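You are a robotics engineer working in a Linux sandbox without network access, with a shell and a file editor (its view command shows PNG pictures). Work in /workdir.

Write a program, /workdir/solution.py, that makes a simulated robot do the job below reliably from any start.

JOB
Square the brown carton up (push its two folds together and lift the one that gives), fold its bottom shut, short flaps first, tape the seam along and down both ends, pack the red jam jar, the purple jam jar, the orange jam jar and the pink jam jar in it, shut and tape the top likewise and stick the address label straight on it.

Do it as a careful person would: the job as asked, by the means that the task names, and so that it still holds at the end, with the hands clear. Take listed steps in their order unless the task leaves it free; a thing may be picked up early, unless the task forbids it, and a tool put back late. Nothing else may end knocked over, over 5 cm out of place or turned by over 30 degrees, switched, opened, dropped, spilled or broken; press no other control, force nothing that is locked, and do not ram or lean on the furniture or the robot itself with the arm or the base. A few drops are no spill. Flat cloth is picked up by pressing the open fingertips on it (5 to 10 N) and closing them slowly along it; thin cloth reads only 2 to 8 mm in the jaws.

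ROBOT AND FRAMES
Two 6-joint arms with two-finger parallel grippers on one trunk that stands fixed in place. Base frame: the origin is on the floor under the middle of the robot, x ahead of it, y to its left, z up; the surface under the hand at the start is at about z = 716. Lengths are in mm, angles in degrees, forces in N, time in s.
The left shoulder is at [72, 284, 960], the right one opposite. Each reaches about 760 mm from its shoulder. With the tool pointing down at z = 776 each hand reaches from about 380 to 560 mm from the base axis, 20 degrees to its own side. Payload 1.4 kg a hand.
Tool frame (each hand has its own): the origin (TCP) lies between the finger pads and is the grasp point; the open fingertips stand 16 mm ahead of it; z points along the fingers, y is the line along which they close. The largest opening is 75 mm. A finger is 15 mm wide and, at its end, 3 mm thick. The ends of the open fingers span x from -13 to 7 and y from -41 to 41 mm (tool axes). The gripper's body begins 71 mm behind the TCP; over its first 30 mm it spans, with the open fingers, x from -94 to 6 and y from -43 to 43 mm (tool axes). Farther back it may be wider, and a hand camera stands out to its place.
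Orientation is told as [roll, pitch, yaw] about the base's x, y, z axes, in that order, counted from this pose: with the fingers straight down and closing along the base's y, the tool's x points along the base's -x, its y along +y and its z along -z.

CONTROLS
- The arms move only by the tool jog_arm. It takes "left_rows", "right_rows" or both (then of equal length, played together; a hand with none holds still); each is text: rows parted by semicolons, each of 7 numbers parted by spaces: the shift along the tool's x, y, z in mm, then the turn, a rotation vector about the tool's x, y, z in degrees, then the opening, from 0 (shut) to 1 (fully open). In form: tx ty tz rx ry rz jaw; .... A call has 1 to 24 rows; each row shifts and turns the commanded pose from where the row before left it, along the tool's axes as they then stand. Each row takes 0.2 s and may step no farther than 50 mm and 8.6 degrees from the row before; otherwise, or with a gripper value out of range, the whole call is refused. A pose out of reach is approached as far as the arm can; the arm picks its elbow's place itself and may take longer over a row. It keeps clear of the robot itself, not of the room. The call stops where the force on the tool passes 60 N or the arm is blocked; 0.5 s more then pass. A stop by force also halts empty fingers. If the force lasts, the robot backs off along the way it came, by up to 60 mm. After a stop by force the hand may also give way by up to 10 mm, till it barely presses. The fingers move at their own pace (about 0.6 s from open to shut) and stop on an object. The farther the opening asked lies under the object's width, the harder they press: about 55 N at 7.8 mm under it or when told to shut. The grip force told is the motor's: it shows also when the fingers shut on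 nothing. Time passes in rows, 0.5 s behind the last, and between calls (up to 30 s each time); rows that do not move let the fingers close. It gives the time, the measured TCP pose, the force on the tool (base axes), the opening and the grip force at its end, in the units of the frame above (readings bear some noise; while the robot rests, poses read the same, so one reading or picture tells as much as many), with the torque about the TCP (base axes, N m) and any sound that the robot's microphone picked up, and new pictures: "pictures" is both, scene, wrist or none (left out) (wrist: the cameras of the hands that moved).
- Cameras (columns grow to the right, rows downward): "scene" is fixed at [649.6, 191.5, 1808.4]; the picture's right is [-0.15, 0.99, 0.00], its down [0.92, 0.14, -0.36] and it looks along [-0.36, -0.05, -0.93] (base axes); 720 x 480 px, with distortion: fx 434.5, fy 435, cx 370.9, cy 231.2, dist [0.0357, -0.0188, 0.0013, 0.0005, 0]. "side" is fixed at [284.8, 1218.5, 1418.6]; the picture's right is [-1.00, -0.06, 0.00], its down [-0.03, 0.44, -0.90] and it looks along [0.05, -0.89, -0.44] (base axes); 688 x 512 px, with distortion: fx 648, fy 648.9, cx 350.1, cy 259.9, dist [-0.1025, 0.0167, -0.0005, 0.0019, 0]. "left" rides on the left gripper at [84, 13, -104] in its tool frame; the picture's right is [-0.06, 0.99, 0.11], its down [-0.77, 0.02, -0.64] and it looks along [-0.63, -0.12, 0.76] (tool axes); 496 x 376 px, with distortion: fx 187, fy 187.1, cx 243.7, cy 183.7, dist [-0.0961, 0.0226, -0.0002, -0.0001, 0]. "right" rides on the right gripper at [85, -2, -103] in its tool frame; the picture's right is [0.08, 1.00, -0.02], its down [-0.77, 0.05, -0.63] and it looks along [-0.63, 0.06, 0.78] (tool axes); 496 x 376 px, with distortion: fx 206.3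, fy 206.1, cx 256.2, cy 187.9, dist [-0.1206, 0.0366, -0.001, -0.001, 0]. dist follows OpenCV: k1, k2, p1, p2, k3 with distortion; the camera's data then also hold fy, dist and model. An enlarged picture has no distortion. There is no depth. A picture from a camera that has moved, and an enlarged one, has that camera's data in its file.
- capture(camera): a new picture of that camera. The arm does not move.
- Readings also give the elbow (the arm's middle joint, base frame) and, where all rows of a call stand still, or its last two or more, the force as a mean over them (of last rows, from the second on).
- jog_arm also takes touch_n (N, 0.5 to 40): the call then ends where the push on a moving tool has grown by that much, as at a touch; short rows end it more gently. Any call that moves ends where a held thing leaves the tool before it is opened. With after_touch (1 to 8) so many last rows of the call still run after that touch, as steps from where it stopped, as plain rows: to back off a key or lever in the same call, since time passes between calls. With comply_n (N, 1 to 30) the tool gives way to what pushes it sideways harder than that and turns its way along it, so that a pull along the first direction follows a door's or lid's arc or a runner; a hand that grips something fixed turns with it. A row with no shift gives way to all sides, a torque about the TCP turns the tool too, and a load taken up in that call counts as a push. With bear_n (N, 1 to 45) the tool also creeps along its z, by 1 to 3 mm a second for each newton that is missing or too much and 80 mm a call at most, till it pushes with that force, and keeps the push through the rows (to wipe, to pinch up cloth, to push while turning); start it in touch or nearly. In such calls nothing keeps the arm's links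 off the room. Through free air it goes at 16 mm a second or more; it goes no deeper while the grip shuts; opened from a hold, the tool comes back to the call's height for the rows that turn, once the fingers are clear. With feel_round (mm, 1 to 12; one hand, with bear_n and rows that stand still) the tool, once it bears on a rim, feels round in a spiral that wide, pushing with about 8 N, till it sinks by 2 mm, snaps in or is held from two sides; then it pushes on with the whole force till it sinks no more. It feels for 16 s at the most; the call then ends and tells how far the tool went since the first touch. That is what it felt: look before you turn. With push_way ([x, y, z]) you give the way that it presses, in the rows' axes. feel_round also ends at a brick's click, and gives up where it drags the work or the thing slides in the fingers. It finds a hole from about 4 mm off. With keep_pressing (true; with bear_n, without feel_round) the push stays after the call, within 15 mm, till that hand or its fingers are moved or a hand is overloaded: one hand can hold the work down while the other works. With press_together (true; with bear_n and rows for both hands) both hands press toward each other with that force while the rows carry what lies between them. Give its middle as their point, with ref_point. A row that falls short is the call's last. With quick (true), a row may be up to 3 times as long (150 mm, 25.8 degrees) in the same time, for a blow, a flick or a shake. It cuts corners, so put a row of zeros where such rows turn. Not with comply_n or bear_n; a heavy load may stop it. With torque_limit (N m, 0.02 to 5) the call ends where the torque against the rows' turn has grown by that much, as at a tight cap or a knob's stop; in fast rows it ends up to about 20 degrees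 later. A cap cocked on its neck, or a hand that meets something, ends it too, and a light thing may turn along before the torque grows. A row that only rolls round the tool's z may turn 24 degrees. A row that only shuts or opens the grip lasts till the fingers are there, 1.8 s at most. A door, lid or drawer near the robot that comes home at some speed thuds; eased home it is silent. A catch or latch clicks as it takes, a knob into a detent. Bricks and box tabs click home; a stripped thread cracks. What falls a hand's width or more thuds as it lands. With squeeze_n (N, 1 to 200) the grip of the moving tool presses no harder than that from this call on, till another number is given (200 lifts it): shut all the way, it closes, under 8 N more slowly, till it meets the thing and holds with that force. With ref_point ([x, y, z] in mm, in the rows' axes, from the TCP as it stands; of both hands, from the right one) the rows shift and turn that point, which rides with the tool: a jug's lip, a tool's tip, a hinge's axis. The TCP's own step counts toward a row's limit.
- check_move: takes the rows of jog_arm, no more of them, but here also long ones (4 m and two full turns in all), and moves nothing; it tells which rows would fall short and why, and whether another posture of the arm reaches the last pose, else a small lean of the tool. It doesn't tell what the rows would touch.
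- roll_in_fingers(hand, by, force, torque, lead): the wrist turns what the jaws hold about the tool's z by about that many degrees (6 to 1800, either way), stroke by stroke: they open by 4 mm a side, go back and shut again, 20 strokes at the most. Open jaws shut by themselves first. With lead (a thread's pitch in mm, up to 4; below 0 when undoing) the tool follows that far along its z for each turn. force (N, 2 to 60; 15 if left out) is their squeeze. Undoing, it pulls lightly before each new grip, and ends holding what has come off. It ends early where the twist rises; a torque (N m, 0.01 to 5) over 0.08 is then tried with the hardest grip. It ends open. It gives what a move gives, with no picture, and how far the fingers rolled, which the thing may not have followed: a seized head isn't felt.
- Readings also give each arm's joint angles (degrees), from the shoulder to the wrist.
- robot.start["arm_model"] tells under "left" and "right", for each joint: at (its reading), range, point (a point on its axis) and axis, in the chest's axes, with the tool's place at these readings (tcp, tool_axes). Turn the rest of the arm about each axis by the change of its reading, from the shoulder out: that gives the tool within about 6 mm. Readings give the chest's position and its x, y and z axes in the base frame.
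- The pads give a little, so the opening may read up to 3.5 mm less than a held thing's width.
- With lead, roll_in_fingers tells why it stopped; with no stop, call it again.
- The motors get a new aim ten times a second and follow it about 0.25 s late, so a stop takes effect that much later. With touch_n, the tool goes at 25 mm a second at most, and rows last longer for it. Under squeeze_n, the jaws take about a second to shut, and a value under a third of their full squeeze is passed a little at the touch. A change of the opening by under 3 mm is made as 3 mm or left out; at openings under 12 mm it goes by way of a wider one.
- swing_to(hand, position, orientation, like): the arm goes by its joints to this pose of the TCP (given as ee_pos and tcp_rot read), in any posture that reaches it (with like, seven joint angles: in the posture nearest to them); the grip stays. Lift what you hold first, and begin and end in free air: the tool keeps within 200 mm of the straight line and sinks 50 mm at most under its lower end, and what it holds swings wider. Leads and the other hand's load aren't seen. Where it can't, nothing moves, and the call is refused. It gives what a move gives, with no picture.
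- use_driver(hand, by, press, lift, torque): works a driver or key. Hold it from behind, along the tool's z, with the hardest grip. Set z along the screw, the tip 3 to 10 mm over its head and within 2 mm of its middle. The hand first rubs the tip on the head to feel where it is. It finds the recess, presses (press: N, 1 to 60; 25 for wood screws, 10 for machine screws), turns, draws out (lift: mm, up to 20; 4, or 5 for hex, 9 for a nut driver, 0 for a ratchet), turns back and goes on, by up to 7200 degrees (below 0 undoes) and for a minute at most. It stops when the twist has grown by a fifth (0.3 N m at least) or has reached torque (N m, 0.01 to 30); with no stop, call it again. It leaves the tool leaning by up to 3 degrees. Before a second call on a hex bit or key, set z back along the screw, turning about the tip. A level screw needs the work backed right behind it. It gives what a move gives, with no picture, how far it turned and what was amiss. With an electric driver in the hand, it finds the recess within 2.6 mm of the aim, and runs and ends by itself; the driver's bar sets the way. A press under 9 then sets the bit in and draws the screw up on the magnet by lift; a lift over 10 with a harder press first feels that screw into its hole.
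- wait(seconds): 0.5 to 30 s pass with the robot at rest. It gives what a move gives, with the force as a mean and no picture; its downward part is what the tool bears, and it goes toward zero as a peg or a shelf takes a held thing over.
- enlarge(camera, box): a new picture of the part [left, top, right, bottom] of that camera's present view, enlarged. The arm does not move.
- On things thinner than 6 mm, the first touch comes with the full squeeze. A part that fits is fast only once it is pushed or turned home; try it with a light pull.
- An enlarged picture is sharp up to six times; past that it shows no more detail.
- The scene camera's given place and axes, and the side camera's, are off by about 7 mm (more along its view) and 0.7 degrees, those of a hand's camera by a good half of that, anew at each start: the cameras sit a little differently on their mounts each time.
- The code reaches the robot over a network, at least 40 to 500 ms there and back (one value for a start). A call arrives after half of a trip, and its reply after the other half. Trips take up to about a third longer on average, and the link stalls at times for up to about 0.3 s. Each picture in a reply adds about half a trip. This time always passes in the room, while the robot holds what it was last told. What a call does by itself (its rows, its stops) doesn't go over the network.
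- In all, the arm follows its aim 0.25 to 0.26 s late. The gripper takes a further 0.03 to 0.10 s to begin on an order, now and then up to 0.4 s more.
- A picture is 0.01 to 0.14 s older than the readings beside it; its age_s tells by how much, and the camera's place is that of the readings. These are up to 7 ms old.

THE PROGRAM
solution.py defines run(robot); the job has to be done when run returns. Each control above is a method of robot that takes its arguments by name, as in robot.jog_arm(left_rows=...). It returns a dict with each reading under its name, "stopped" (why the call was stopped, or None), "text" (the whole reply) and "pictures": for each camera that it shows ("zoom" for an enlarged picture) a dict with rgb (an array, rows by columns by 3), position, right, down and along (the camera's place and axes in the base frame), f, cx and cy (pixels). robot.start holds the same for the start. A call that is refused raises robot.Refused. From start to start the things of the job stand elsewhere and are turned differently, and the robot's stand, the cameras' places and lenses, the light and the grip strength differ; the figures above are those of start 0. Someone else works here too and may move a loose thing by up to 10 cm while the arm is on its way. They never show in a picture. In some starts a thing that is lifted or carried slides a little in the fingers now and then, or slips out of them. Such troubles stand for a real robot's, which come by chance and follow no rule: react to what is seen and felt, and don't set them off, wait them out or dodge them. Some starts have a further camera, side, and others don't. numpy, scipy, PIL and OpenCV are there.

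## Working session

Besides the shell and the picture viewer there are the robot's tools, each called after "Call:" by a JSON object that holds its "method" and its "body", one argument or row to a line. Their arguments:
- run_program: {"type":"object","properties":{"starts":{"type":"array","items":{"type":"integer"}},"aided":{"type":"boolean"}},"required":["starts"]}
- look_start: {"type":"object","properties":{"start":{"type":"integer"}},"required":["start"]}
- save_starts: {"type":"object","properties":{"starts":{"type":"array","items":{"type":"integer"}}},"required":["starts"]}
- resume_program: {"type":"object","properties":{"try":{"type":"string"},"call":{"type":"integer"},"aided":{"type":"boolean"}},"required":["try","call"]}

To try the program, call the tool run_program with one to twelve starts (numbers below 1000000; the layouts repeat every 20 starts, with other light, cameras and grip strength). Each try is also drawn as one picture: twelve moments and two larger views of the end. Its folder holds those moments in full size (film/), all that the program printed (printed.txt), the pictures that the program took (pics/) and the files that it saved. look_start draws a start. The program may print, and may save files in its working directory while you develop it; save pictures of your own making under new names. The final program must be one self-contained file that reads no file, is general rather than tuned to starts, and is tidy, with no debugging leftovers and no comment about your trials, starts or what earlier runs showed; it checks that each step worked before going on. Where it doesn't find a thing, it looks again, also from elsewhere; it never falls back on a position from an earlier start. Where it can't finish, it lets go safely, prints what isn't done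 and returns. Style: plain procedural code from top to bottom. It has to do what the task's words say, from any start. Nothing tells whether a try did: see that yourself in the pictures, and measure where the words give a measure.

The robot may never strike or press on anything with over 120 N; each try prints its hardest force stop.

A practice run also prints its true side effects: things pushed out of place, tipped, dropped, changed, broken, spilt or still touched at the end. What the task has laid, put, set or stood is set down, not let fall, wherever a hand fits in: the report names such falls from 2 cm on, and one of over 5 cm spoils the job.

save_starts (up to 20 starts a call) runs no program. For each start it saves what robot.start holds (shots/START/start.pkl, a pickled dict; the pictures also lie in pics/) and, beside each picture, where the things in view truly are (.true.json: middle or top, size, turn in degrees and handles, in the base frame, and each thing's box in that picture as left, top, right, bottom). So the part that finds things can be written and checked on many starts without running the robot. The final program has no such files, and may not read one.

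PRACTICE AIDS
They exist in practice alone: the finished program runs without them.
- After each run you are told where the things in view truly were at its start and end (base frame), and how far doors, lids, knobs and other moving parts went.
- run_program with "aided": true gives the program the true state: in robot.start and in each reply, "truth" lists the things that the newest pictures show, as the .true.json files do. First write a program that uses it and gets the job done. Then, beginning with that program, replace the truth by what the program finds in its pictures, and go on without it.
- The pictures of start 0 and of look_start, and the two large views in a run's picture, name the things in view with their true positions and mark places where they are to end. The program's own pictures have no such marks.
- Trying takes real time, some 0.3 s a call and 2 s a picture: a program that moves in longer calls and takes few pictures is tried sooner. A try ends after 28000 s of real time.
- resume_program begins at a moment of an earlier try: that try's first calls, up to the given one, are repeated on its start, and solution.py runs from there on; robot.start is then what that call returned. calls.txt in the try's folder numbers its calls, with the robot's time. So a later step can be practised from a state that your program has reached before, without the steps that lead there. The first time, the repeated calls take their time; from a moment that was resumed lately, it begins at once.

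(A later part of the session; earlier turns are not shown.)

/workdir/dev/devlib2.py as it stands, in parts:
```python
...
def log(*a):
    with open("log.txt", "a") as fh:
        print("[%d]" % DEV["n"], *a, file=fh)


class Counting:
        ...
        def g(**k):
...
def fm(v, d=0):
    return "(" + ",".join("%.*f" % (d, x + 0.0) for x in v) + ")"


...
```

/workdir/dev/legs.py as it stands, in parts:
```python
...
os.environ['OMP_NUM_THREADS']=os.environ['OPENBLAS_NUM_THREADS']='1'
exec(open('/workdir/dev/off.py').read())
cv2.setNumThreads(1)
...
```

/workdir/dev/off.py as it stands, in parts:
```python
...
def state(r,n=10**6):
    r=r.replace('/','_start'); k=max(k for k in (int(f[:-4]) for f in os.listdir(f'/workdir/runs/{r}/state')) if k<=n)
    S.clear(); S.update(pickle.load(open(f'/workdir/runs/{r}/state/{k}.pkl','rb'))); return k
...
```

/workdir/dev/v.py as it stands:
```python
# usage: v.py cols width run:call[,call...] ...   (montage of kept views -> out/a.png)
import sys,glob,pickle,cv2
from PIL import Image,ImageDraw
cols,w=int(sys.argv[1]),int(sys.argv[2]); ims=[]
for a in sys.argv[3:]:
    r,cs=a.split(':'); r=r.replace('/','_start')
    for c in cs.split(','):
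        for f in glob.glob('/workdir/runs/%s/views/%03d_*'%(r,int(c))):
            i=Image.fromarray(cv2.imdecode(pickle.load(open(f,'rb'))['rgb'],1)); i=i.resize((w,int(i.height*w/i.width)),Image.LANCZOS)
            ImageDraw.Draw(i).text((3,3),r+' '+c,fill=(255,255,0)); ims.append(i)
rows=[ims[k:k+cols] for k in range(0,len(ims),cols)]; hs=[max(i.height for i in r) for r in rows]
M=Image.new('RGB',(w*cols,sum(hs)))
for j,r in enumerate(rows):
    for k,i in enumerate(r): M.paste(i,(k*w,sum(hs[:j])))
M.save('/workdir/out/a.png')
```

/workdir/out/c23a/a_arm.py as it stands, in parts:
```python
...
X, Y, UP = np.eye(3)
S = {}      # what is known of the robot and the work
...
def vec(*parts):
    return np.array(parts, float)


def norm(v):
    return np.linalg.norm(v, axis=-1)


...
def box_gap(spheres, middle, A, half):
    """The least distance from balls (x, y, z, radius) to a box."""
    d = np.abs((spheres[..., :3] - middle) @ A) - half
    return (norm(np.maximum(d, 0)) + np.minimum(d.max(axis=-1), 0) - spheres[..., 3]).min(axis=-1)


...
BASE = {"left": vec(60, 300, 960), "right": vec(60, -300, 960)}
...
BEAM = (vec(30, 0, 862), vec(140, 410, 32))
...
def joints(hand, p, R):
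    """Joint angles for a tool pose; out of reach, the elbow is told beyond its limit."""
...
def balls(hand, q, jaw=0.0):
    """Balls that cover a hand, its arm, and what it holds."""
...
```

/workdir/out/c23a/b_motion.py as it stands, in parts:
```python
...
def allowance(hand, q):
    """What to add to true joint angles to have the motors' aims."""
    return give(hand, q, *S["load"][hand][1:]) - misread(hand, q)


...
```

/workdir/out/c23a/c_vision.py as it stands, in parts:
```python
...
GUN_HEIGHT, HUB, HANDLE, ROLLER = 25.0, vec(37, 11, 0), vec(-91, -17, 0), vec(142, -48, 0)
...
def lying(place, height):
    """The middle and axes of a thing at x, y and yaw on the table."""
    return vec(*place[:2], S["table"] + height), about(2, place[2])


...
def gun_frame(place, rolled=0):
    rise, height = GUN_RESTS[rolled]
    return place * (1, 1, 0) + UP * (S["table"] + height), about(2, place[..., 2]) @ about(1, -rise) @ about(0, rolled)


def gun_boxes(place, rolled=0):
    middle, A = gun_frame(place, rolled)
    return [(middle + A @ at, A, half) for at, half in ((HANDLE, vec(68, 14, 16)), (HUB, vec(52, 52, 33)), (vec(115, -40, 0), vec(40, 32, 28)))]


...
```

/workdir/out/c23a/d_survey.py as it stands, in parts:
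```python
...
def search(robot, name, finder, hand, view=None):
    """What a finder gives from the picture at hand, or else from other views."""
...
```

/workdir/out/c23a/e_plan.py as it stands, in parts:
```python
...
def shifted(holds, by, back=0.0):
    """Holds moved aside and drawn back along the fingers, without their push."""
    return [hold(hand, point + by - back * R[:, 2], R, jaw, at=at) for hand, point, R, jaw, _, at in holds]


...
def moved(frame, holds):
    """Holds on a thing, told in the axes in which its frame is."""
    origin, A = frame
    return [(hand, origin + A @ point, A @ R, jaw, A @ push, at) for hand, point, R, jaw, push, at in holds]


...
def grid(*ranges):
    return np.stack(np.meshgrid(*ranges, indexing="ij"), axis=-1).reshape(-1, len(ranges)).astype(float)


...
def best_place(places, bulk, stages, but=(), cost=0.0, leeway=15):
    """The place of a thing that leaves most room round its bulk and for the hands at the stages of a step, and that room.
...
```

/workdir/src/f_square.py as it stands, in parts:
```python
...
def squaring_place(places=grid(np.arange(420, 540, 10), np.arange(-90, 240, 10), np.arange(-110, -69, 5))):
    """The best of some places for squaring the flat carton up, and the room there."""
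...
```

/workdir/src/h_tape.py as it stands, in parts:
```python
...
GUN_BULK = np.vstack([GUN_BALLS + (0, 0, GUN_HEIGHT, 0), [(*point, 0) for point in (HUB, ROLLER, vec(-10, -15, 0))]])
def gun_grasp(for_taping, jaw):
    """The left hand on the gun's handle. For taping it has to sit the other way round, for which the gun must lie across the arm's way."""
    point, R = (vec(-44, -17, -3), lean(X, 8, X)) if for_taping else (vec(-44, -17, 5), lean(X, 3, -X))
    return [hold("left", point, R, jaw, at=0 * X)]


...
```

View /workdir/out/a.png

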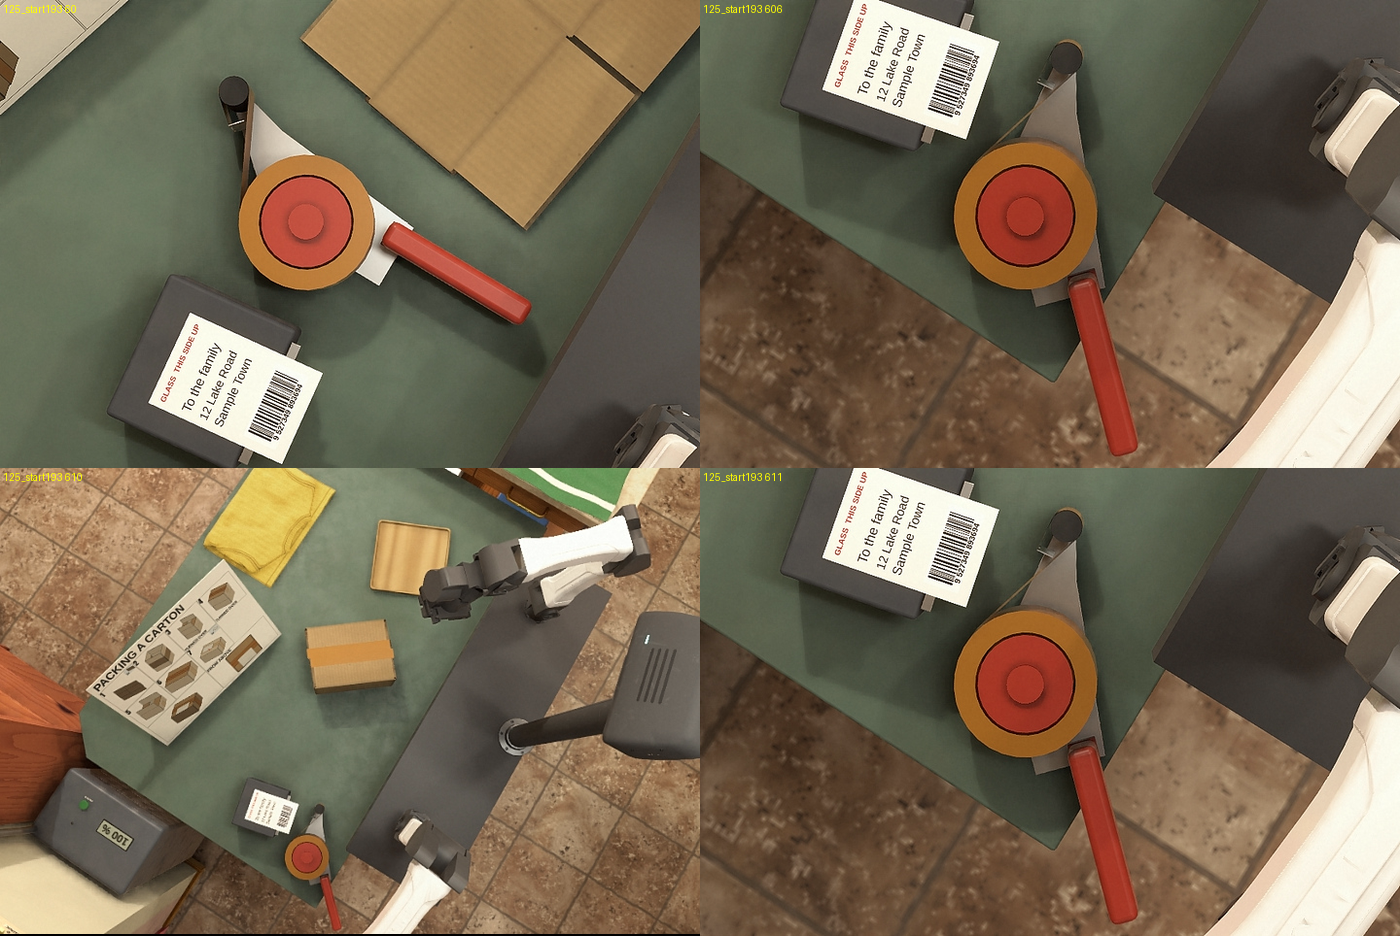

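```bash
cd /workdir && cat > /tmp/t.py <<'E'
exec(open('/workdir/dev/off.py').read())
from multiprocessing import Pool
def gap(place):
    out=[]
    for ft in (False,True):
        gs=[]
        for h in (75,40,0):
            hand,p,R,jaw,_,at=moved(gun_frame(place),shifted(gun_grasp(ft,1.0),h*UP))[0]
            q=joints(hand,p-R@at,R); b=balls(hand,q+allowance(hand,q),jaw)-(*S['base']['left'][0]-BASE['left'],0); g=box_gap(b[:23,None],BEAM[0],np.eye(3),BEAM[1]); gs.append((g.min(),g.argmin()))
        out.append('%.0f/b%d'%min(gs))
    return ' '.join(out)
def park(lee):
    stages = [shifted(gun_grasp(for_taping, 0.8), height * UP) for for_taping in (False, True) for height in (GUN_HEIGHT, 100)]
    places = grid(np.arange(200, 620, 16), np.arange(100, 640, 16), np.r_[-132:-30:8, 40:140:8])
    del S["things"]["gun"]
    middle, A = lying(squaring_place()[0], 60)
    S["things"]["work"] = [(middle + 20 * A[:, 0], A, vec(235, 130, 60)), (*lying(S["spot"] - (0, 0, 6), 100), vec(125, 100, 100))]
    best, r = best_place(places, GUN_BULK, stages, (), norm(places - S["gun"]) / 40, lee)
    S["things"].update(work=[], gun=gun_boxes(S["gun"]))
    return '%s r%.0f [%s]'%(fm(best),r,gap(best))
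def one(f):
    r=f.split('/')[-2]; t=open(f).read(); m=re.search(r'\[(\d+)\] spot',t)
    if not m: return ''
    for d in (1,2,3):
        state(r.replace('_start','/'),int(m.group(1))+d)
        if 'park' in S: break
    return '%2d %s %s | %s'%(int(r.split('start')[1])%20,r,park(-10),park(-35))
fs=sorted(glob.glob('/workdir/runs/12[45]_start*/log.txt')+glob.glob('/workdir/runs/11[09]_start*/log.txt')+glob.glob('/workdir/runs/100_start*/log.txt')+glob.glob('/workdir/runs/099_start*/log.txt'))
print(os.cpu_count())
with Pool(4) as p: print('\n'.join(sorted(p.map(one,fs))))
E
time OMP_NUM_THREADS=1 python3 /tmp/t.py
```

```text
2
 0 100_start120 (488,388,80) r30 [268/b2 258/b7] | (472,372,64) r23 [230/b18 216/b12]
 0 100_start140 (488,356,88) r30 [272/b2 270/b6] | (472,356,64) r24 [228/b18 215/b12]
 0 119_start160 (488,372,72) r30 [265/b2 246/b7] | (472,356,64) r24 [230/b18 216/b12]
 0 125_start180 (488,372,72) r30 [265/b2 246/b7] | (472,356,64) r23 [230/b18 216/b12]
 1 099_start101 (392,372,-84) r30 [140/b6 134/b2] | (344,356,64) r30 [97/b18 87/b12]
 1 110_start121 (392,372,-84) r30 [140/b6 134/b2] | (344,356,64) r30 [96/b18 86/b12]
 1 124_start161 (392,372,-84) r30 [139/b6 134/b2] | (344,356,64) r30 [96/b18 86/b12]
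 2 099_start102 (376,548,-44) r30 [169/b6 167/b2] | (360,532,-36) r24 [144/b6 136/b2]
 2 110_start122 (392,548,-52) r30 [184/b6 187/b2] | (376,532,-36) r23 [156/b6 145/b3]
 2 124_start162 (376,548,-52) r30 [173/b6 178/b2] | (360,532,-36) r25 [144/b6 137/b2]
 3 099_start103 (552,372,72) r30 [331/b2 312/b7] | (456,516,-36) r22 [213/b18 190/b3]
 3 110_start123 (552,372,72) r30 [330/b2 311/b7] | (440,532,-36) r23 [209/b6 185/b3]
 3 124_start163 (264,260,-92) r7 [19/b6 18/b2] | (568,452,-36) r9 [270/b18 260/b11]
 3 125_start163 (264,260,-92) r7 [19/b6 18/b2] | (568,452,-36) r9 [270/b18 261/b11]
 3 125_start183 (552,372,72) r30 [329/b2 311/b7] | (456,516,-36) r22 [211/b18 188/b3]
 4 099_start104 (296,340,-92) r30 [48/b7 44/b2] | (280,516,-52) r30 [74/b7 98/b18]
 4 110_start124 (296,340,-92) r30 [47/b7 44/b2] | (312,340,-92) r20 [64/b7 60/b2]
 4 124_start164 (296,340,-92) r30 [44/b7 41/b2] | (280,516,-52) r30 [70/b7 94/b18]
 5 099_start105 (296,596,-44) r30 [159/b7 183/b18] | (280,596,-36) r27 [151/b7 178/b18]
 5 110_start125 (280,452,88) r30 [65/b2 61/b6] | (296,500,-60) r28 [84/b7 111/b18]
 5 124_start165 (280,452,88) r30 [64/b2 61/b6] | (296,500,-60) r28 [83/b7 110/b18]
 6 099_start106 (328,516,-36) r30 [108/b6 104/b2] | (328,516,-36) r30 [108/b6 104/b2]
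 6 110_start126 (328,516,-36) r30 [108/b6 104/b2] | (328,516,-36) r30 [108/b6 104/b2]
 6 124_start166 (328,516,-36) r30 [108/b6 104/b2] | (328,516,-36) r30 [108/b6 104/b2]
 7 099_start107 (328,324,-92) r30 [79/b6 79/b2] | (328,324,-92) r30 [79/b6 79/b2]
 7 099_start67 (328,324,-92) r30 [78/b6 77/b2] | (328,324,-92) r30 [78/b6 77/b2]
 7 110_start127 (328,324,-92) r30 [80/b6 80/b2] | (328,324,-92) r30 [80/b6 80/b2]
 7 119_start147 (328,308,-92) r30 [78/b6 78/b2] | (328,308,-92) r30 [78/b6 78/b2]
 7 124_start167 (328,324,-92) r30 [78/b6 79/b2] | (328,324,-92) r30 [78/b6 79/b2]
 8 099_start108 (264,260,80) r30 [50/b2 38/b7] | (264,420,96) r25 [56/b3 60/b6]
 8 110_start128 (264,276,80) r30 [48/b2 37/b7] | (264,436,96) r27 [57/b3 58/b6]
 8 124_start168 (264,276,80) r30 [49/b2 38/b7] | (264,436,96) r27 [58/b3 59/b6]
 9 099_start109 (296,516,-36) r30 [89/b6 94/b2] | (296,516,-36) r30 [89/b6 94/b2]
 9 110_start129 (296,516,-36) r30 [88/b6 94/b2] | (296,516,-36) r30 [88/b6 94/b2]
 9 124_start169 (296,388,80) r30 [76/b2 67/b7] | (312,452,-68) r30 [71/b7 86/b2]
10 099_start90 (248,500,-52) r23 [49/b7 76/b18] | (248,516,-60) r21 [66/b12 83/b18]
10 100_start110 (232,500,-52) r28 [45/b7 66/b18] | (248,516,-60) r21 [68/b12 85/b18]
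10 110_start130 (232,516,-52) r26 [58/b12 76/b18] | (248,516,-60) r21 [66/b12 83/b18]
10 119_start170 (232,500,-52) r28 [44/b7 66/b18] | (248,516,-60) r21 [66/b12 85/b18]
10 125_start190 (232,500,-52) r27 [42/b7 64/b18] | (232,532,-52) r21 [71/b12 89/b18]
11 099_start111 (536,468,-60) r30 [288/b6 274/b3] | (264,500,-60) r22 [57/b7 92/b0]
11 100_start131 (536,468,-68) r30 [291/b6 288/b3] | (264,500,-60) r22 [58/b7 93/b0]
11 119_start171 (536,468,-68) r30 [290/b6 287/b3] | (264,500,-60) r22 [58/b7 93/b0]
11 125_start191 (552,452,-60) r30 [300/b6 283/b3] | (264,500,-60) r21 [57/b7 92/b0]
12 100_start112 (296,356,64) r24 [64/b18 42/b12] | (328,484,-60) r24 [101/b6 116/b2]
12 110_start132 (568,468,-44) r25 [290/b18 282/b11] | (296,324,72) r16 [77/b2 55/b7]
12 124_start172 (568,468,-44) r25 [288/b18 280/b11] | (328,468,-76) r21 [96/b7 126/b2]
12 125_start172 (568,468,-44) r25 [288/b18 280/b11] | (328,468,-76) r21 [95/b7 125/b2]
12 125_start192 (296,372,64) r24 [65/b18 44/b12] | (328,484,-60) r25 [101/b6 116/b2]
13 100_start113 (200,532,-44) r30 [47/b12 67/b18] | (200,548,-44) r28 [62/b12 81/b18]
13 110_start133 (504,580,-36) r28 [290/b6 265/b3] | (440,580,-36) r15 [234/b6 217/b3]
13 119_start153 (200,532,-44) r30 [48/b12 70/b18] | (200,548,-44) r27 [62/b12 84/b18]
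13 119_start173 (200,532,-44) r30 [47/b12 69/b18] | (200,548,-44) r28 [61/b12 82/b18]
13 125_start193 (200,532,-44) r30 [44/b12 65/b18] | (200,548,-44) r29 [59/b12 79/b18]
14 100_start114 (360,436,-44) r30 [106/b6 78/b3] | (360,436,-44) r30 [106/b6 78/b3]
14 119_start154 (344,420,-36) r30 [74/b18 46/b3] | (376,436,-52) r30 [121/b6 104/b3]
14 124_start134 (344,420,-36) r30 [72/b18 46/b3] | (360,420,-76) r26 [109/b6 112/b2]
15 100_start115 (360,484,-36) r30 [118/b6 94/b3] | (360,484,-36) r29 [118/b6 94/b3]
15 119_start155 (360,484,-36) r30 [119/b6 95/b3] | (360,484,-36) r29 [119/b6 95/b3]
15 124_start135 (360,484,-36) r30 [118/b6 94/b3] | (360,484,-36) r29 [118/b6 94/b3]
16 100_start116 (344,420,-36) r30 [74/b18 47/b3] | (360,436,-36) r30 [96/b18 67/b3]
16 119_start156 (392,436,-60) r30 [140/b6 128/b3] | (360,420,-44) r29 [104/b18 69/b3]
16 125_start136 (392,436,-52) r30 [139/b6 115/b3] | (360,420,-44) r29 [105/b18 69/b3]
17 100_start117 (584,372,-68) r30 [327/b6 304/b3] | (456,500,-36) r24 [199/b18 178/b3]
17 119_start157 (584,404,-60) r30 [320/b18 298/b3] | (456,500,-36) r24 [202/b18 179/b3]
17 125_start137 (584,404,-60) r30 [318/b18 296/b3] | (456,500,-36) r24 [198/b18 176/b3]
18 100_start118 (280,324,80) r30 [64/b2 54/b7] | (296,452,-68) r30 [58/b6 73/b1]
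18 119_start158 (280,340,72) r30 [63/b2 43/b7] | (280,308,80) r24 [66/b2 55/b7]
18 125_start138 (264,228,80) r14 [51/b2 40/b7] | (264,228,80) r8 [51/b2 40/b7]
19 100_start119 (296,452,88) r27 [79/b2 77/b6] | (296,436,88) r25 [76/b2 77/b6]
19 119_start159 (296,596,-44) r25 [162/b7 181/b18] | (296,596,-44) r25 [162/b7 181/b18]
19 125_start139 (296,596,-44) r24 [163/b7 180/b18] | (296,596,-44) r24 [163/b7 180/b18]
real	3m39.032s
user	6m21.050s
sys	0m46.996s
```

```bash
cd /workdir && grep -n -E "=====|TROUBLE" runs/125_start163/log.txt | cut -c1-190; awk '/===== 11/,0' runs/125_start163/log.txt | grep -v -E "renew|~lean" | cut -c1-150 | head -120
```

```text
1:[0] ===== 0 find the things 0
64:[63] ===== 1 lay the tape gun ready 137
68:[75] ===== 2 square the carton up 173
89:[117] ===== 3 stand the carton up 395
94:[129] ===== 4 shut and tape the bottom 443
196:[298] ===== 5 turn the carton over 1111
200:[306] TROUBLE the carton has slipped from the fingers turn_over:2177
204:[318] ===== 6 set the carton ready 1170
213:[342] ===== 7 pack the red jam jar 1229
232:[374] ===== 8 pack the purple jam jar 1322
251:[409] ===== 9 pack the orange jam jar 1417
270:[443] ===== 10 pack the pink jam jar 1509
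279:[453] TROUBLE stopped in row 6 (right hand): the held thing left the tool; the commanded pose is now the measured one <lambda>:2609 pack_jar:2368 take_jar:2282 work:1221 move:375 play:25
299:[489] ===== 11 shut and tape the top 1634
429:[717] TROUBLE the tape did not run from end to end shut_and_tape:2557 tape_seam:2132
523:[892] TROUBLE stopped in row 4 (left hand): the held thing left the tool; the commanded pose is now the measured one shut_and_tape:2557 tape_seam:2119 reach:1216 swing:478 follow:449 pla
558:[951] TROUBLE stopped in row 2 (left hand): the arm was blocked (arm near the robot's body); the commanded pose is now the measured one shut_and_tape:2557 tape_seam:2118 take_gun:1971 ap
684:[1186] TROUBLE the tape did not run from end to end shut_and_tape:2557 tape_seam:2132
785:[1382] TROUBLE the tape did not run from end to end shut_and_tape:2557 tape_seam:2132
786:[1386] ===== 12 put the tape gun back 5824
787:[1386] ===== 13 lay the label on 5824
788:[1386] ===== 14 press the label down 5824
789:[1386] ===== NOT DONE 5824
[489] ===== 11 shut and tape the top 1634
[494] see 3 (356,30,779) y38 t91 r0 sk93 (90,90,90,90)(5,-2,3,-1) (0.79,0.80) sd0.7 
[498] see 3 (358,33,780) y38 t90 r0 sk94 (90,90,90,90)(7,-2,-3,-1) (0.77,0.75) sd1.1 
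[501] @ spread L(373,8,205) F(0,0,0) g0 R(431,-71,206) F(-0,0,1) g0
[506] see 3 (356,31,780) y38 t90 r0 sk93 (90,90,90,90)(-6,-4,-9,1) (0.74,0.74) sd0.7 
[511]   fold 24 F5.0 lag -4 F(4,0,-2) F(-4,-1,-6)
[512]   fold 42 F4.6 lag -3 F(4,0,-4) F(-3,-1,-6)
[513]   fold 60 F4.2 lag -1 F(3,0,-4) F(-2,-0,-6)
[514]   fold 92 F4.0 lag -1 F(-0,0,-4) F(-0,-0,-6)
[517]    lag (0,0,0)
[518] @ near L(456,24,160) F(-0,0,1) g75 R(331,-103,86) F(1,0,-7) g42
[519]   fold 24 F4.5 lag -2 F(-4,0,-1) F(2,0,-4)
[520]   fold 42 F4.3 lag -2 F(-3,1,-2) F(1,0,-4)
[521]   fold 60 F4.1 lag 4 F(-2,-1,-4) F(-1,0,-4)
[522]   fold 90 F4.7 lag 1 F(-1,-0,-5) F(-1,-0,-5)
[523] see 1 (357,30,780) y39 t90 r0 sk94 (90,90,90,90)(-7,89,-9,90) (0.83) sd1.9 
[523] off -3
[524] @ short L(395,-19,97) F(-0,-1,-6) g75 R(314,-120,198) F(-0,0,0) g41
[526] see 2 (357,28,779) y39 t90 r0 sk94 (90,90,90,90)(-8,89,-8,90) (0.88) sd0.9 
[534] @ bent L(395,-20,96) F(-0,-1,-6) g75 R(340,-140,167) F(-6,-2,4) g38
[535] see 1 (357,29,779) y39 t90 r0 sk94 (90,90,90,90)(-8,89,23,90) (0.83) sd1.9 
[539]   fold 66 F6.8 lag -3 F(0,1,-6) F(-0,-0,-4)
[542] @ out L(321,66,211) F(0,0,0) g0 R(416,-60,102) F(0,2,-12) g0
[542] flat (5,3,2)
[544] see 2 (357,29,779) y39 t91 r0 sk93 (90,90,90,90)(-9,90,90,90) (0.83) sd0.9 
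[548]   fold 24 F7.8 lag -11 F(-0,-4,-3) F(1,7,-14)
[549]   fold 42 F6.7 lag -5 F(-0,-3,-5) F(1,5,-14)
[550]   fold 60 F6.1 lag 1 F(-0,-2,-6) F(1,3,-14)
[551]   fold 88 F6.2 lag 2 F(-0,0,-6) F(1,0,-14)
[554] see 1 (357,28,778) y39 t91 r0 sk94 (90,90,90,90)(90,90,90,90) (0.94) sd2.1 
[556] seam 1 1
[557] @ held L(350,30,173) F(0,0,0) g0 R(415,-11,101) F(0,1,-16) g0
[558] see 1 (357,27,778) y39 t92 r0 sk94 (90,90,90,90)(90,90,90,90) (0.97) sd1.9 
[563] gun (267.9,238.3,-91.2) 0.86 0.93 0.23
[568] gun (267.9,238.3,-91.2) 0.86 0.93 0.23
[572] @ taken g21.8 ['rip', 'snap']
[576]    lag (-4,-5,4)
[577]    lag (-0,1,-0)
[578]    lag (-4,-6,5)
[579]    lag (-0,1,-1)
[580]    lag (-8,-6,5)
[581]    lag (-8,-6,5)
[582]    lag (-8,-3,3)
[582] @ press roller (-115,3,5) F (4,-2,-0) R (19,10,54) g21.8 ['rip', 'snap']
[583]    lag (-2,-1,5)
[584]    lag (9,-6,5)
[585]    lag (8,-4,6)
[586]    lag (7,-2,5)
[587]    lag (7,-2,6)
[587]    !! HANDS tape_nea:2088 (45,18) 1 / 2 -13
[588] @ half roller (-49,2,62) F (2,-2,-8) R (19,10,59) g21.8 []
[588]    !! HANDS tape_sea:2126 (45,18) 0 / 26 -13
[597] @ laid g59.8 []
[598] see 1 (357,26,778) y39 t93 r0 sk94 (90,90,90,90)(90,90,92,90) (0.95) sd1.9 
[603] gun (267.8,248.8,-91.3) 0.86 0.95 0.24
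[608] gun (267.8,248.8,-91.3) 0.86 0.95 0.24
[612] @ taken g21.8 []
[615]    lag (-3,-7,7)
[616]    lag (-1,1,-1)
[617]    lag (-4,-7,5)
[618]    lag (-0,2,-2)
[619]    lag (-8,-7,6)
[620]    lag (-8,-7,6)
[621]    lag (-8,-3,3)
[621] @ press roller (-115,3,5) F (4,-2,-1) R (19,11,55) g21.8 []
[622]    lag (-3,-3,5)
[623]    lag (-2,-3,3)
[624]    lag (10,-7,6)
[625]    lag (9,-5,6)
[626]    lag (8,-2,6)
[626]    !! HANDS tape_nea:2088 (45,18) 2 / 3 -9
[627]    lag (7,-1,6)
[627]    !! HANDS tape_nea:2088 (45,18) 1 / 2 -15
[628] @ half roller (-48,1,62) F (2,-2,-8) R (19,11,61) g21.8 []
[628]    !! HANDS tape_sea:2126 (45,18) 0 / 27 -15
[637] @ laid g59.8 []
[638] see 1 (357,25,778) y39 t93 r0 sk94 (90,90,90,90)(90,90,93,90) (0.94) sd1.9 
[643] gun (268.8,244.7,-91.3) 0.89 0.95 0.24
[648] gun (268.8,244.7,-91.3) 0.89 0.95 0.24
[652] @ taken g21.8 []
[655]    lag (-3,-7,6)
[656]    lag (-1,1,-2)
[657]    lag (-4,-7,6)
[658]    lag (1,1,-2)
[659]    lag (-8,-7,6)
[660]    lag (-8,-7,5)
[661]    lag (-8,-4,2)
[661] @ press roller (-115,4,6) F (4,-3,-2) R (19,6,55) g21.8 []
[662]    lag (-1,-3,5)
[663]    lag (-1,-2,2)
[664]    lag (10,-9,6)
[665]    lag (8,-4,6)
[666]    lag (8,-3,6)
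[667]    lag (7,-1,6)
[667]    !! HANDS tape_nea:2088 (45,18) 1 / 2 -14
[668] @ half roller (-48,1,62) F (2,-3,-8) R (19,6,61) g21.8 []
[668]    !! HANDS tape_sea:2126 (45,18) 0 / 26 -14
[677] @ laid g59.8 []
[678] see 1 (357,25,778) y39 t93 r0 sk94 (90,90,90,90)(90,90,92,90) (0.95) sd2.0 
[683] gun (268.3,244.4,-90.7) 0.85 0.95 0.23
[688] gun (268.2,244.4,-90.7) 0.85 0.95 0.23
[692] @ taken g21.8 []
[695]    lag (-4,-6,6)
[696]    lag (1,0,0)
[697]    lag (-3,-6,6)
[698]    lag (-1,0,-1)
[699]    lag (-8,-6,5)
[700]    lag (-8,-5,5)
[701]    lag (-8,-5,4)
[702]    lag (-8,-2,0)
[702] @ press roller (-116,2,8) F (4,-3,-2) R (19,18,55) g21.8 []
[703]    lag (-1,-1,2)
[704]    lag (9,-4,2)
[705]    lag (8,-4,2)
[706]    lag (7,-2,2)
[706]    !! HANDS tape_nea:2088 (45,18) 1 / 2 -8
[707]    lag (7,-1,2)
[707]    !! HANDS tape_nea:2088 (45,18) 1 / 2 -13
[708] @ half roller (-48,1,62) F (2,-3,-8) R (19,18,57) g21.8 []
[708]    !! HANDS tape_sea:2126 (45,18) 0 / 26 -13
```

```bash
cd /workdir && grep -E "@ (press|half|wall|cut|taken)" runs/125_start163/log.txt | cut -c1-150 | head -24;  grep -E "gun \(" runs/125_start163/log.txt | head -8; python3 dev/v.py 3 500 125/163:61,68,563,582,588,603
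```

```text
[70] @ taken g21.8 []
[220] @ taken g21.8 []
[230] @ press roller (-116,4,5) F (4,-1,0) R (17,8,49) g21.8 []
[237] @ half roller (-49,1,62) F (3,-1,-7) R (17,8,58) g21.8 []
[261] @ taken g21.8 []
[268] @ press roller (-116,4,4) F (5,-1,-0) R (17,-3,49) g21.8 ['rip']
[270] @ half roller (-47,1,62) F (1,-1,-7) R (17,-3,48) g21.8 ['rip', 'rip']
[276] @ wall roller (116,1,37) F (-5,-0,-1) R (6,-51,51) g21.8 ['rip']
[279] @ cut roller (113,5,5) F (-4,0,0) R (6,-51,51) g21.8 ['rip', 'snap']
[572] @ taken g21.8 ['rip', 'snap']
[582] @ press roller (-115,3,5) F (4,-2,-0) R (19,10,54) g21.8 ['rip', 'snap']
[588] @ half roller (-49,2,62) F (2,-2,-8) R (19,10,59) g21.8 []
[612] @ taken g21.8 []
[621] @ press roller (-115,3,5) F (4,-2,-1) R (19,11,55) g21.8 []
[628] @ half roller (-48,1,62) F (2,-2,-8) R (19,11,61) g21.8 []
[652] @ taken g21.8 []
[661] @ press roller (-115,4,6) F (4,-3,-2) R (19,6,55) g21.8 []
[668] @ half roller (-48,1,62) F (2,-3,-8) R (19,6,61) g21.8 []
[692] @ taken g21.8 []
[702] @ press roller (-116,2,8) F (4,-3,-2) R (19,18,55) g21.8 []
[708] @ half roller (-48,1,62) F (2,-3,-8) R (19,18,57) g21.8 []
[772] @ taken g21.8 []
[781] @ press roller (-116,4,5) F (4,-2,-1) R (20,11,52) g21.8 []
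[788] @ half roller (-49,1,62) F (2,-2,-7) R (20,11,62) g21.8 []
[61] gun (345.7,210.2,-3.3) 0.76 0.82 0.30
[66] gun (345.9,210.5,-3.2) 0.71 0.80 0.31
[211] gun (266.5,250.2,-93.5) 0.85 0.95 0.24
[216] gun (266.4,250.0,-93.6) 0.85 0.95 0.25
[252] gun (273.4,236.2,-91.4) 0.86 0.91 0.24
[257] gun (273.4,236.2,-91.4) 0.86 0.91 0.24
[563] gun (267.9,238.3,-91.2) 0.86 0.93 0.23
[568] gun (267.9,238.3,-91.2) 0.86 0.93 0.23
```

View /workdir/out/a.png

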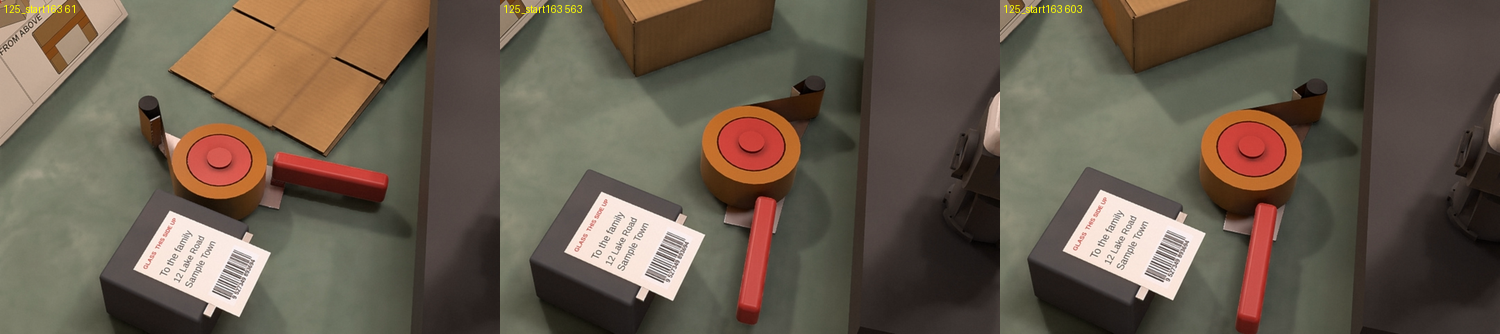

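```bash
cd /workdir && python3 - <<'E'
import glob,re
for f in sorted(glob.glob('runs/12[45]_start*/log.txt')+glob.glob('runs/119_start*/log.txt')):
    L=[l.strip() for l in open(f) if ' lag (' in l or '@ press' in l or '@ half' in l or '@ wall' in l or '@ taken' in l]
    out=[]
    for i,l in enumerate(L):
        if '@ press' in l:
            j=next((k for k in range(i,len(L)) if '@ half' in L[k]),None)
            if j is None: continue
            w=next((k for k in range(j,len(L)) if '@' in L[k] and k>j),None)
            far=L[w-1].split()[-1] if w and '@ wall' in L[w] else '-'
            out.append('%s %s h%s f%s %s'%(L[i-1].split()[-1],re.search(r'F (\S+)',l).group(1),L[j-1].split()[-1],far,'ok' if 'rip' in L[j] else 'NO'))
    print(f[5:17],' | '.join(out[:3]), len(out))
E
grep calib runs/125_start163/log.txt | tail -1 | cut -c1-420; sed -n 150,195p runs/125_start163/log.txt | cut -c1-120
```

```text
119_start147 (-8,-3,3) (4,0,0) h(1,-0,-1) f(11,-2,-1) ok | (-9,-3,1) (4,-2,-2) h(5,-2,1) f(7,-3,2) ok 2
119_start153 (-8,-2,2) (4,0,0) h(6,-1,-2) f(6,1,1) ok | (-8,-1,1) (4,-0,-0) h(2,2,-3) f(5,-1,3) ok 2
119_start154 (-9,1,-1) (4,-0,-0) h(5,-2,-0) f(7,-1,-1) ok | (-7,-2,0) (4,-2,-2) h(2,-2,-0) f(9,-1,1) ok 2
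119_start155 (-13,-3,2) (4,-1,-1) h(1,-0,-0) f(11,-2,2) ok 1
119_start156 (-9,1,-1) (4,-0,-0) h(2,1,-3) f(6,-1,-0) ok | (-10,-0,-0) (4,-0,-0) h(1,0,-4) f(6,-2,1) ok 2
119_start157 (-10,-3,2) (4,-1,-1) h(0,1,-6) f(6,0,0) ok | (-9,-3,3) (4,0,0) h(3,3,-7) f(7,-0,-0) ok 2
119_start158 (-7,-0,0) (4,-0,-0) h(-0,-0,-3) f(6,-1,1) ok | (-4,-2,2) (5,-0,-0) h(3,1,-3) f(5,-1,3) ok 2
119_start159 (-8,1,-2) (4,-1,-1) h(2,1,-2) f(5,-2,1) ok | (-8,-2,1) (4,-1,-0) h(5,-0,-2) f(3,-1,5) ok | (-9,-1,0) (4,-1,-1) h(6,-0,-0) f(4,-0,3) ok 3
119_start160 (-8,-4,4) (4,-1,0) h(4,2,-4) f(8,-0,-1) ok | (-8,-4,4) (4,0,1) h(5,1,-2) f(9,-1,1) ok 2
119_start170 (-8,-0,-1) (4,-1,-1) h(3,0,-1) f(8,-0,3) ok | (-10,-1,1) (4,-0,-0) h(3,-3,3) f(8,-1,3) ok 2
119_start171 (-9,-2,1) (4,-0,-1) h(5,1,-3) f(8,-2,-0) ok | (-6,-2,2) (4,0,-0) h(-0,2,-5) f(6,-1,3) ok 2
119_start173 (-6,-1,0) (4,-1,-1) h(-0,-0,-3) f(4,-6,2) ok | (-5,-2,3) (4,1,1) h(5,1,-3) f(4,-5,3) ok 2
124_start134 (-7,-2,1) (4,-1,-1) h(2,-0,-0) f(11,-1,-1) ok | (-6,-2,1) (4,-0,-0) h(3,-2,0) f(11,-1,-1) ok 2
124_start135 (-8,-0,0) (4,0,0) h(4,-2,-1) f(8,1,-2) ok | (-7,-3,1) (4,-1,-1) h(2,0,-2) f(8,-2,1) ok 2
124_start161 (-11,-3,1) (4,-1,-1) h(3,2,-3) f(9,0,-0) ok | (-11,-2,1) (4,-0,-0) h(4,-0,-2) f(10,-1,-1) ok 2
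124_start162 (-10,1,-2) (4,0,0) h(1,-0,-2) f(9,1,-2) ok | (-7,-1,1) (4,-0,-0) h(1,0,-3) f(7,-0,1) ok 2
124_start163 (-11,-3,3) (4,-1,-1) h(9,-2,10) f- NO | (-10,-1,-1) (4,-1,-1) h(0,-2,8) f- NO | (-17,-4,3) (3,-1,-1) h(4,-3,2) f- NO 5
124_start164 (-15,-2,1) (4,-0,-0) h(5,-0,-2) f(9,-0,-3) ok | (-18,-2,-1) (3,-1,-1) h(5,-0,-2) f(9,-0,-3) ok | (-10,-3,2) (4,-1,-1) h(3,-0,-1) f(9,-1,3) ok 3
124_start165 (-12,-3,4) (4,0,1) h(5,1,-2) f(13,-2,1) ok | (-11,-1,-0) (4,-1,-1) h(4,1,-3) f(7,-1,3) ok 2
124_start166 (-11,-0,0) (4,-0,0) h(6,1,-4) f- ok | (-11,-1,0) (4,-0,-0) h(3,1,-4) f(8,0,-1) ok | (-11,-3,1) (4,-1,-1) h(2,1,-4) f(9,-3,2) ok 3
124_start167 (-16,-2,1) (4,-0,-0) h(2,-0,0) f(14,-1,-2) ok | (-12,-4,3) (4,-0,-0) h(1,0,-4) f(7,-2,2) ok 2
124_start168 (-5,1,-1) (4,0,0) h(1,2,-3) f(6,0,0) ok | (-5,-2,1) (4,-1,-1) h(6,1,-4) f(6,-1,2) ok 2
124_start169 (-7,-0,-0) (4,-1,-0) h(4,4,-7) f(2,-3,5) ok | (-6,-1,-0) (4,-1,-0) h(4,4,-7) f(2,-3,5) ok | (-8,-1,0) (4,-1,-1) h(4,1,-5) f(7,-1,-1) ok 3
124_start172  0
125_start136 (-5,-2,1) (4,-0,-0) h(6,-1,-1) f(6,-1,-1) ok | (-5,-3,2) (4,-1,-1) h(4,-1,-2) f(7,-2,2) ok 2
125_start137 (-11,-1,-0) (4,-1,-1) h(4,-1,-3) f(8,-0,-2) ok | (-10,-2,2) (4,-1,-0) h(1,-0,-3) f(9,-1,0) ok 2
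125_start138 (-5,-2,1) (4,-1,-1) h(1,-0,-2) f(6,-0,0) ok | (-4,-1,2) (5,0,1) h(5,-0,-2) f(6,-3,3) ok 2
125_start139 (-9,1,-1) (4,0,0) h(1,2,-2) f(5,-1,3) ok | (-8,0,-1) (4,-0,-0) h(5,1,-2) f(3,-2,5) ok | (-8,-1,0) (4,-1,-1) h(5,-0,-2) f(2,-1,3) ok 4
125_start163 (-9,-4,3) (4,-1,0) h(8,-1,10) f- NO | (-3,-4,4) (5,-1,-0) h(5,-1,-1) f(8,-1,2) ok | (-8,-3,3) (4,-2,-0) h(7,-2,6) f- NO 17
125_start172 (-11,0,0) (4,0,0) h(5,-0,-2) f(9,0,0) ok | (-10,-3,1) (4,-1,-1) h(4,0,-2) f(10,-0,0) ok 2
125_start180 (-8,-2,3) (4,0,0) h(5,-0,-2) f(9,-1,1) ok | (-9,-2,1) (4,-1,-1) h(4,2,-4) f(7,-2,3) ok 2
125_start183 (-10,-3,3) (4,-1,-1) h(6,0,-3) f(10,-0,0) ok | (-8,-2,2) (4,0,0) h(3,1,-3) f(8,-2,2) ok 2
125_start190 (-8,-2,2) (4,-1,-1) h(2,2,-5) f(6,0,2) ok | (-9,-1,0) (4,-2,-2) h(5,-0,-2) f(7,-2,3) ok 2
125_start191 (-8,-3,1) (4,-1,-1) h(6,1,-0) f(8,-1,-0) ok 1
125_start192 (-11,-2,1) (4,-1,-0) h(4,4,-7) f(5,1,1) ok | (-11,-1,1) (4,-0,0) h(0,0,-5) f(7,-1,-1) ok | (-11,-1,1) (4,0,0) h(1,1,-4) f(7,-2,3) ok 3
125_start193 (-3,-1,1) (5,-1,-0) h(4,-1,-1) f(3,-0,3) ok | (-3,-2,1) (5,-1,-1) h(5,-0,-2) f(3,-1,4) ok 2
[55] calib (338.0,14.1,729.4,-113.5) (2,1,2,2,1,1,1,1,1,1,1,1,1,1,1,1,1,1,2,1,2,1,2,2,1) scale 1.010 (0.4,0.1,0.2,1.2,2.5,0.6,4.8,4.7,-1.1,0.3,-0.7,-3.6,-2.6,-3.6,0.2,-0.0,0.0) (0.4,0.4,-0.0,1.2,0.6,1.7,1.7,-0.7,0.7,-0.1,-0.8,4.3,6.2,6.0,-0.2,0.1,0.1)
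[230] @ press roller (-116,4,5) F (4,-1,0) R (17,8,49) g21.8 []
[231]    lag (-1,-4,7)
[232]    lag (-0,-1,-1)
[233]    lag (9,-9,10)
[234]    lag (9,-4,10)
[235]    lag (8,-2,10)
[236]    lag (8,-1,10)
[236]    !! HANDS tape_nea:2088 (45,18) 2 / 3 -11
[237] @ half roller (-49,1,62) F (3,-1,-7) R (17,8,58) g21.8 []
[237]    !! HANDS tape_sea:2126 (45,18) 0 / 26 -11
[242]    renew l 18 (0.2,0.2,0.5) (-0.0,0.1,-0.0)
[246] @ laid g59.8 []
[247] see 1 (333,61,852) y37 t90 r0 sk92 (0,0,0,0)(90,90,90,90) (0.56,0.56,0.55,0.49) sd1.7 
[252] gun (273.4,236.2,-91.4) 0.86 0.91 0.24
[257] gun (273.4,236.2,-91.4) 0.86 0.91 0.24
[261] @ taken g21.8 []
[264]    lag (-4,-5,6)
[265]    lag (1,0,-1)
[266]    lag (-2,-5,2)
[267]    >> heard: rip
[267]    lag (-3,-5,4)
[268]    lag (-3,-4,4)
[268] @ press roller (-116,4,4) F (5,-1,-0) R (17,-3,49) g21.8 ['rip']
[269]    >> heard: rip
[269]    lag (-2,0,-1)
[270]    >> heard: rip, rip
[270]    lag (5,-1,-1)
[270] @ half roller (-47,1,62) F (1,-1,-7) R (17,-3,48) g21.8 ['rip', 'rip']
[273]    >> heard: rip, rip, rip, rip
[273]    lag (1,-2,1)
[274]    >> heard: rip, rip
[274]    lag (-1,0,-2)
[275]    >> heard: rip
[275]    lag (8,-8,2)
[276]    lag (8,-1,2)
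[276] @ wall roller (116,1,37) F (-5,-0,-1) R (6,-51,51) g21.8 ['rip']
[277]    >> heard: rip
[278]    >> heard: rip
[278]    lag (1,-2,-0)
[279]    >> heard: snap
[279] @ cut roller (113,5,5) F (-4,0,0) R (6,-51,51) g21.8 ['rip', 'snap']
[284]    renew l 32 (0.8,-0.5,-0.4) (-0.1,-0.0,-0.0)
[288] @ laid g59.8 ['rip', 'snap']
[291]    renew r 28 (-1.5,0.6,-1.2) (-0.2,0.0,0.1)
[294] see 3 (333,43,852) y37 t90 r0 sk89 (0,0,0,0)(90,90,89,90) (0.55,0.53,0.55,0.53,0.52,0.50) sd0.8 
[298] see 3 (333,43,852) y37 t90 r0 sk89 (0,0,0,0)(90,90,89,90) (0.56,0.53,0.55,0.53,0.52,0.50) sd0.8 
```

```bash
cd /workdir && cat > /tmp/t.py <<'E'
exec(open('/workdir/dev/off.py').read())
fs=sorted(glob.glob('/workdir/runs/12[45]_start*/log.txt')+glob.glob('/workdir/runs/11[09]_start*/log.txt')+glob.glob('/workdir/runs/100_start*/log.txt')+glob.glob('/workdir/runs/099_start*/log.txt'))
o=[]
for f in fs:
    r=f.split('/')[-2]; state(r.replace('_start','/'),70)
    m,A,h=S['things']['placard'][0]; n=int(r.split('start')[1])
    o.append('%2d %3d %s w%.0f'%(n%20,n,fm(m[:2]),h[1]))
print('; '.join(sorted(o)))
E
python3 /tmp/t.py; sed -n '/\[568\] gun/,/\[583\]/p' runs/125_start163/log.txt | cut -c1-100; sed -n '/\[257\] gun/,/\[264\]/p' runs/125_start163/log.txt | cut -c1-100; ls runs/125_start163/film; python3 dev/v.py 2 720 125/163:57,58,59,60,562
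```

```text
 0 120 (742,176) w215;  0 140 (742,171) w209;  0 160 (743,187) w202;  0 180 (745,215) w190;  1 101 (889,80) w199;  1 121 (891,59) w221;  1 161 (881,-114) w385;  2 102 (895,217) w204;  2 122 (905,220) w205;  2 162 (897,222) w200;  3 103 (732,135) w204;  3 123 (733,140) w207;  3 163 (728,134) w205;  3 163 (728,134) w205;  3 183 (732,138) w205;  4 104 (768,156) w211;  4 124 (770,155) w209;  4 164 (775,174) w204;  5 105 (823,299) w217;  5 125 (821,302) w219;  5 165 (825,296) w217;  6 106 (851,271) w219;  6 126 (849,280) w209;  6 166 (854,262) w222;  7  67 (838,97) w220;  7 107 (836,94) w216;  7 127 (836,100) w218;  7 147 (838,103) w210;  7 167 (836,98) w210;  8 108 (809,270) w215;  8 128 (813,295) w185;  8 168 (809,297) w183;  9 109 (876,242) w218;  9 129 (874,237) w218;  9 169 (878,235) w216; 10  90 (817,376) w203; 10 110 (815,379) w201; 10 130 (813,382) w194; 10 170 (811,380) w204; 10 190 (815,379) w197; 11 111 (723,107) w219; 11 131 (719,107) w219; 11 171 (723,105) w219; 11 191 (723,107) w219; 12 112 (856,115) w186; 12 132 (854,104) w196; 12 172 (858,110) w190; 12 172 (858,110) w190; 12 192 (858,104) w196; 13 113 (721,238) w209; 13 133 (721,243) w204; 13 153 (719,241) w207; 13 173 (721,242) w209; 13 193 (714,207) w201; 14 114 (859,123) w217; 14 134 (859,111) w217; 14 154 (861,116) w215; 15 115 (878,195) w216; 15 135 (878,189) w214; 15 155 (878,209) w200; 16 116 (899,166) w223; 16 136 (901,172) w207; 16 156 (897,188) w203; 17 117 (825,119) w232; 17 137 (831,66) w172; 17 157 (815,138) w212; 18 118 (811,195) w209; 18 138 (815,193) w219; 18 158 (815,191) w217; 19 119 (923,245) w146; 19 139 (909,300) w242; 19 159 (909,305) w188
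[568] gun (267.9,238.3,-91.2) 0.86 0.93 0.23
[572] @ taken g21.8 ['rip', 'snap']
[575]    renew l 17 (-0.1,-0.7,1.5) (0.1,0.0,0.0)
[576]    lag (-4,-5,4)
[577]    lag (-0,1,-0)
[578]    lag (-4,-6,5)
[579]    lag (-0,1,-1)
[580]    lag (-8,-6,5)
[581]    lag (-8,-6,5)
[582]    lag (-8,-3,3)
[582] @ press roller (-115,3,5) F (4,-2,-0) R (19,10,54) g21.8 ['rip', 'snap']
[583]    lag (-2,-1,5)
[257] gun (273.4,236.2,-91.4) 0.86 0.91 0.24
[261] @ taken g21.8 []
[264]    lag (-4,-5,6)
00_0s.png
01_1300s.png
02_1574s.png
03_2006s.png
04_2243s.png
05_2409s.png
06_2503s.png
07_2586s.png
08_2831s.png
09_2925s.png
10_3002s.png
11_3091s.png
```

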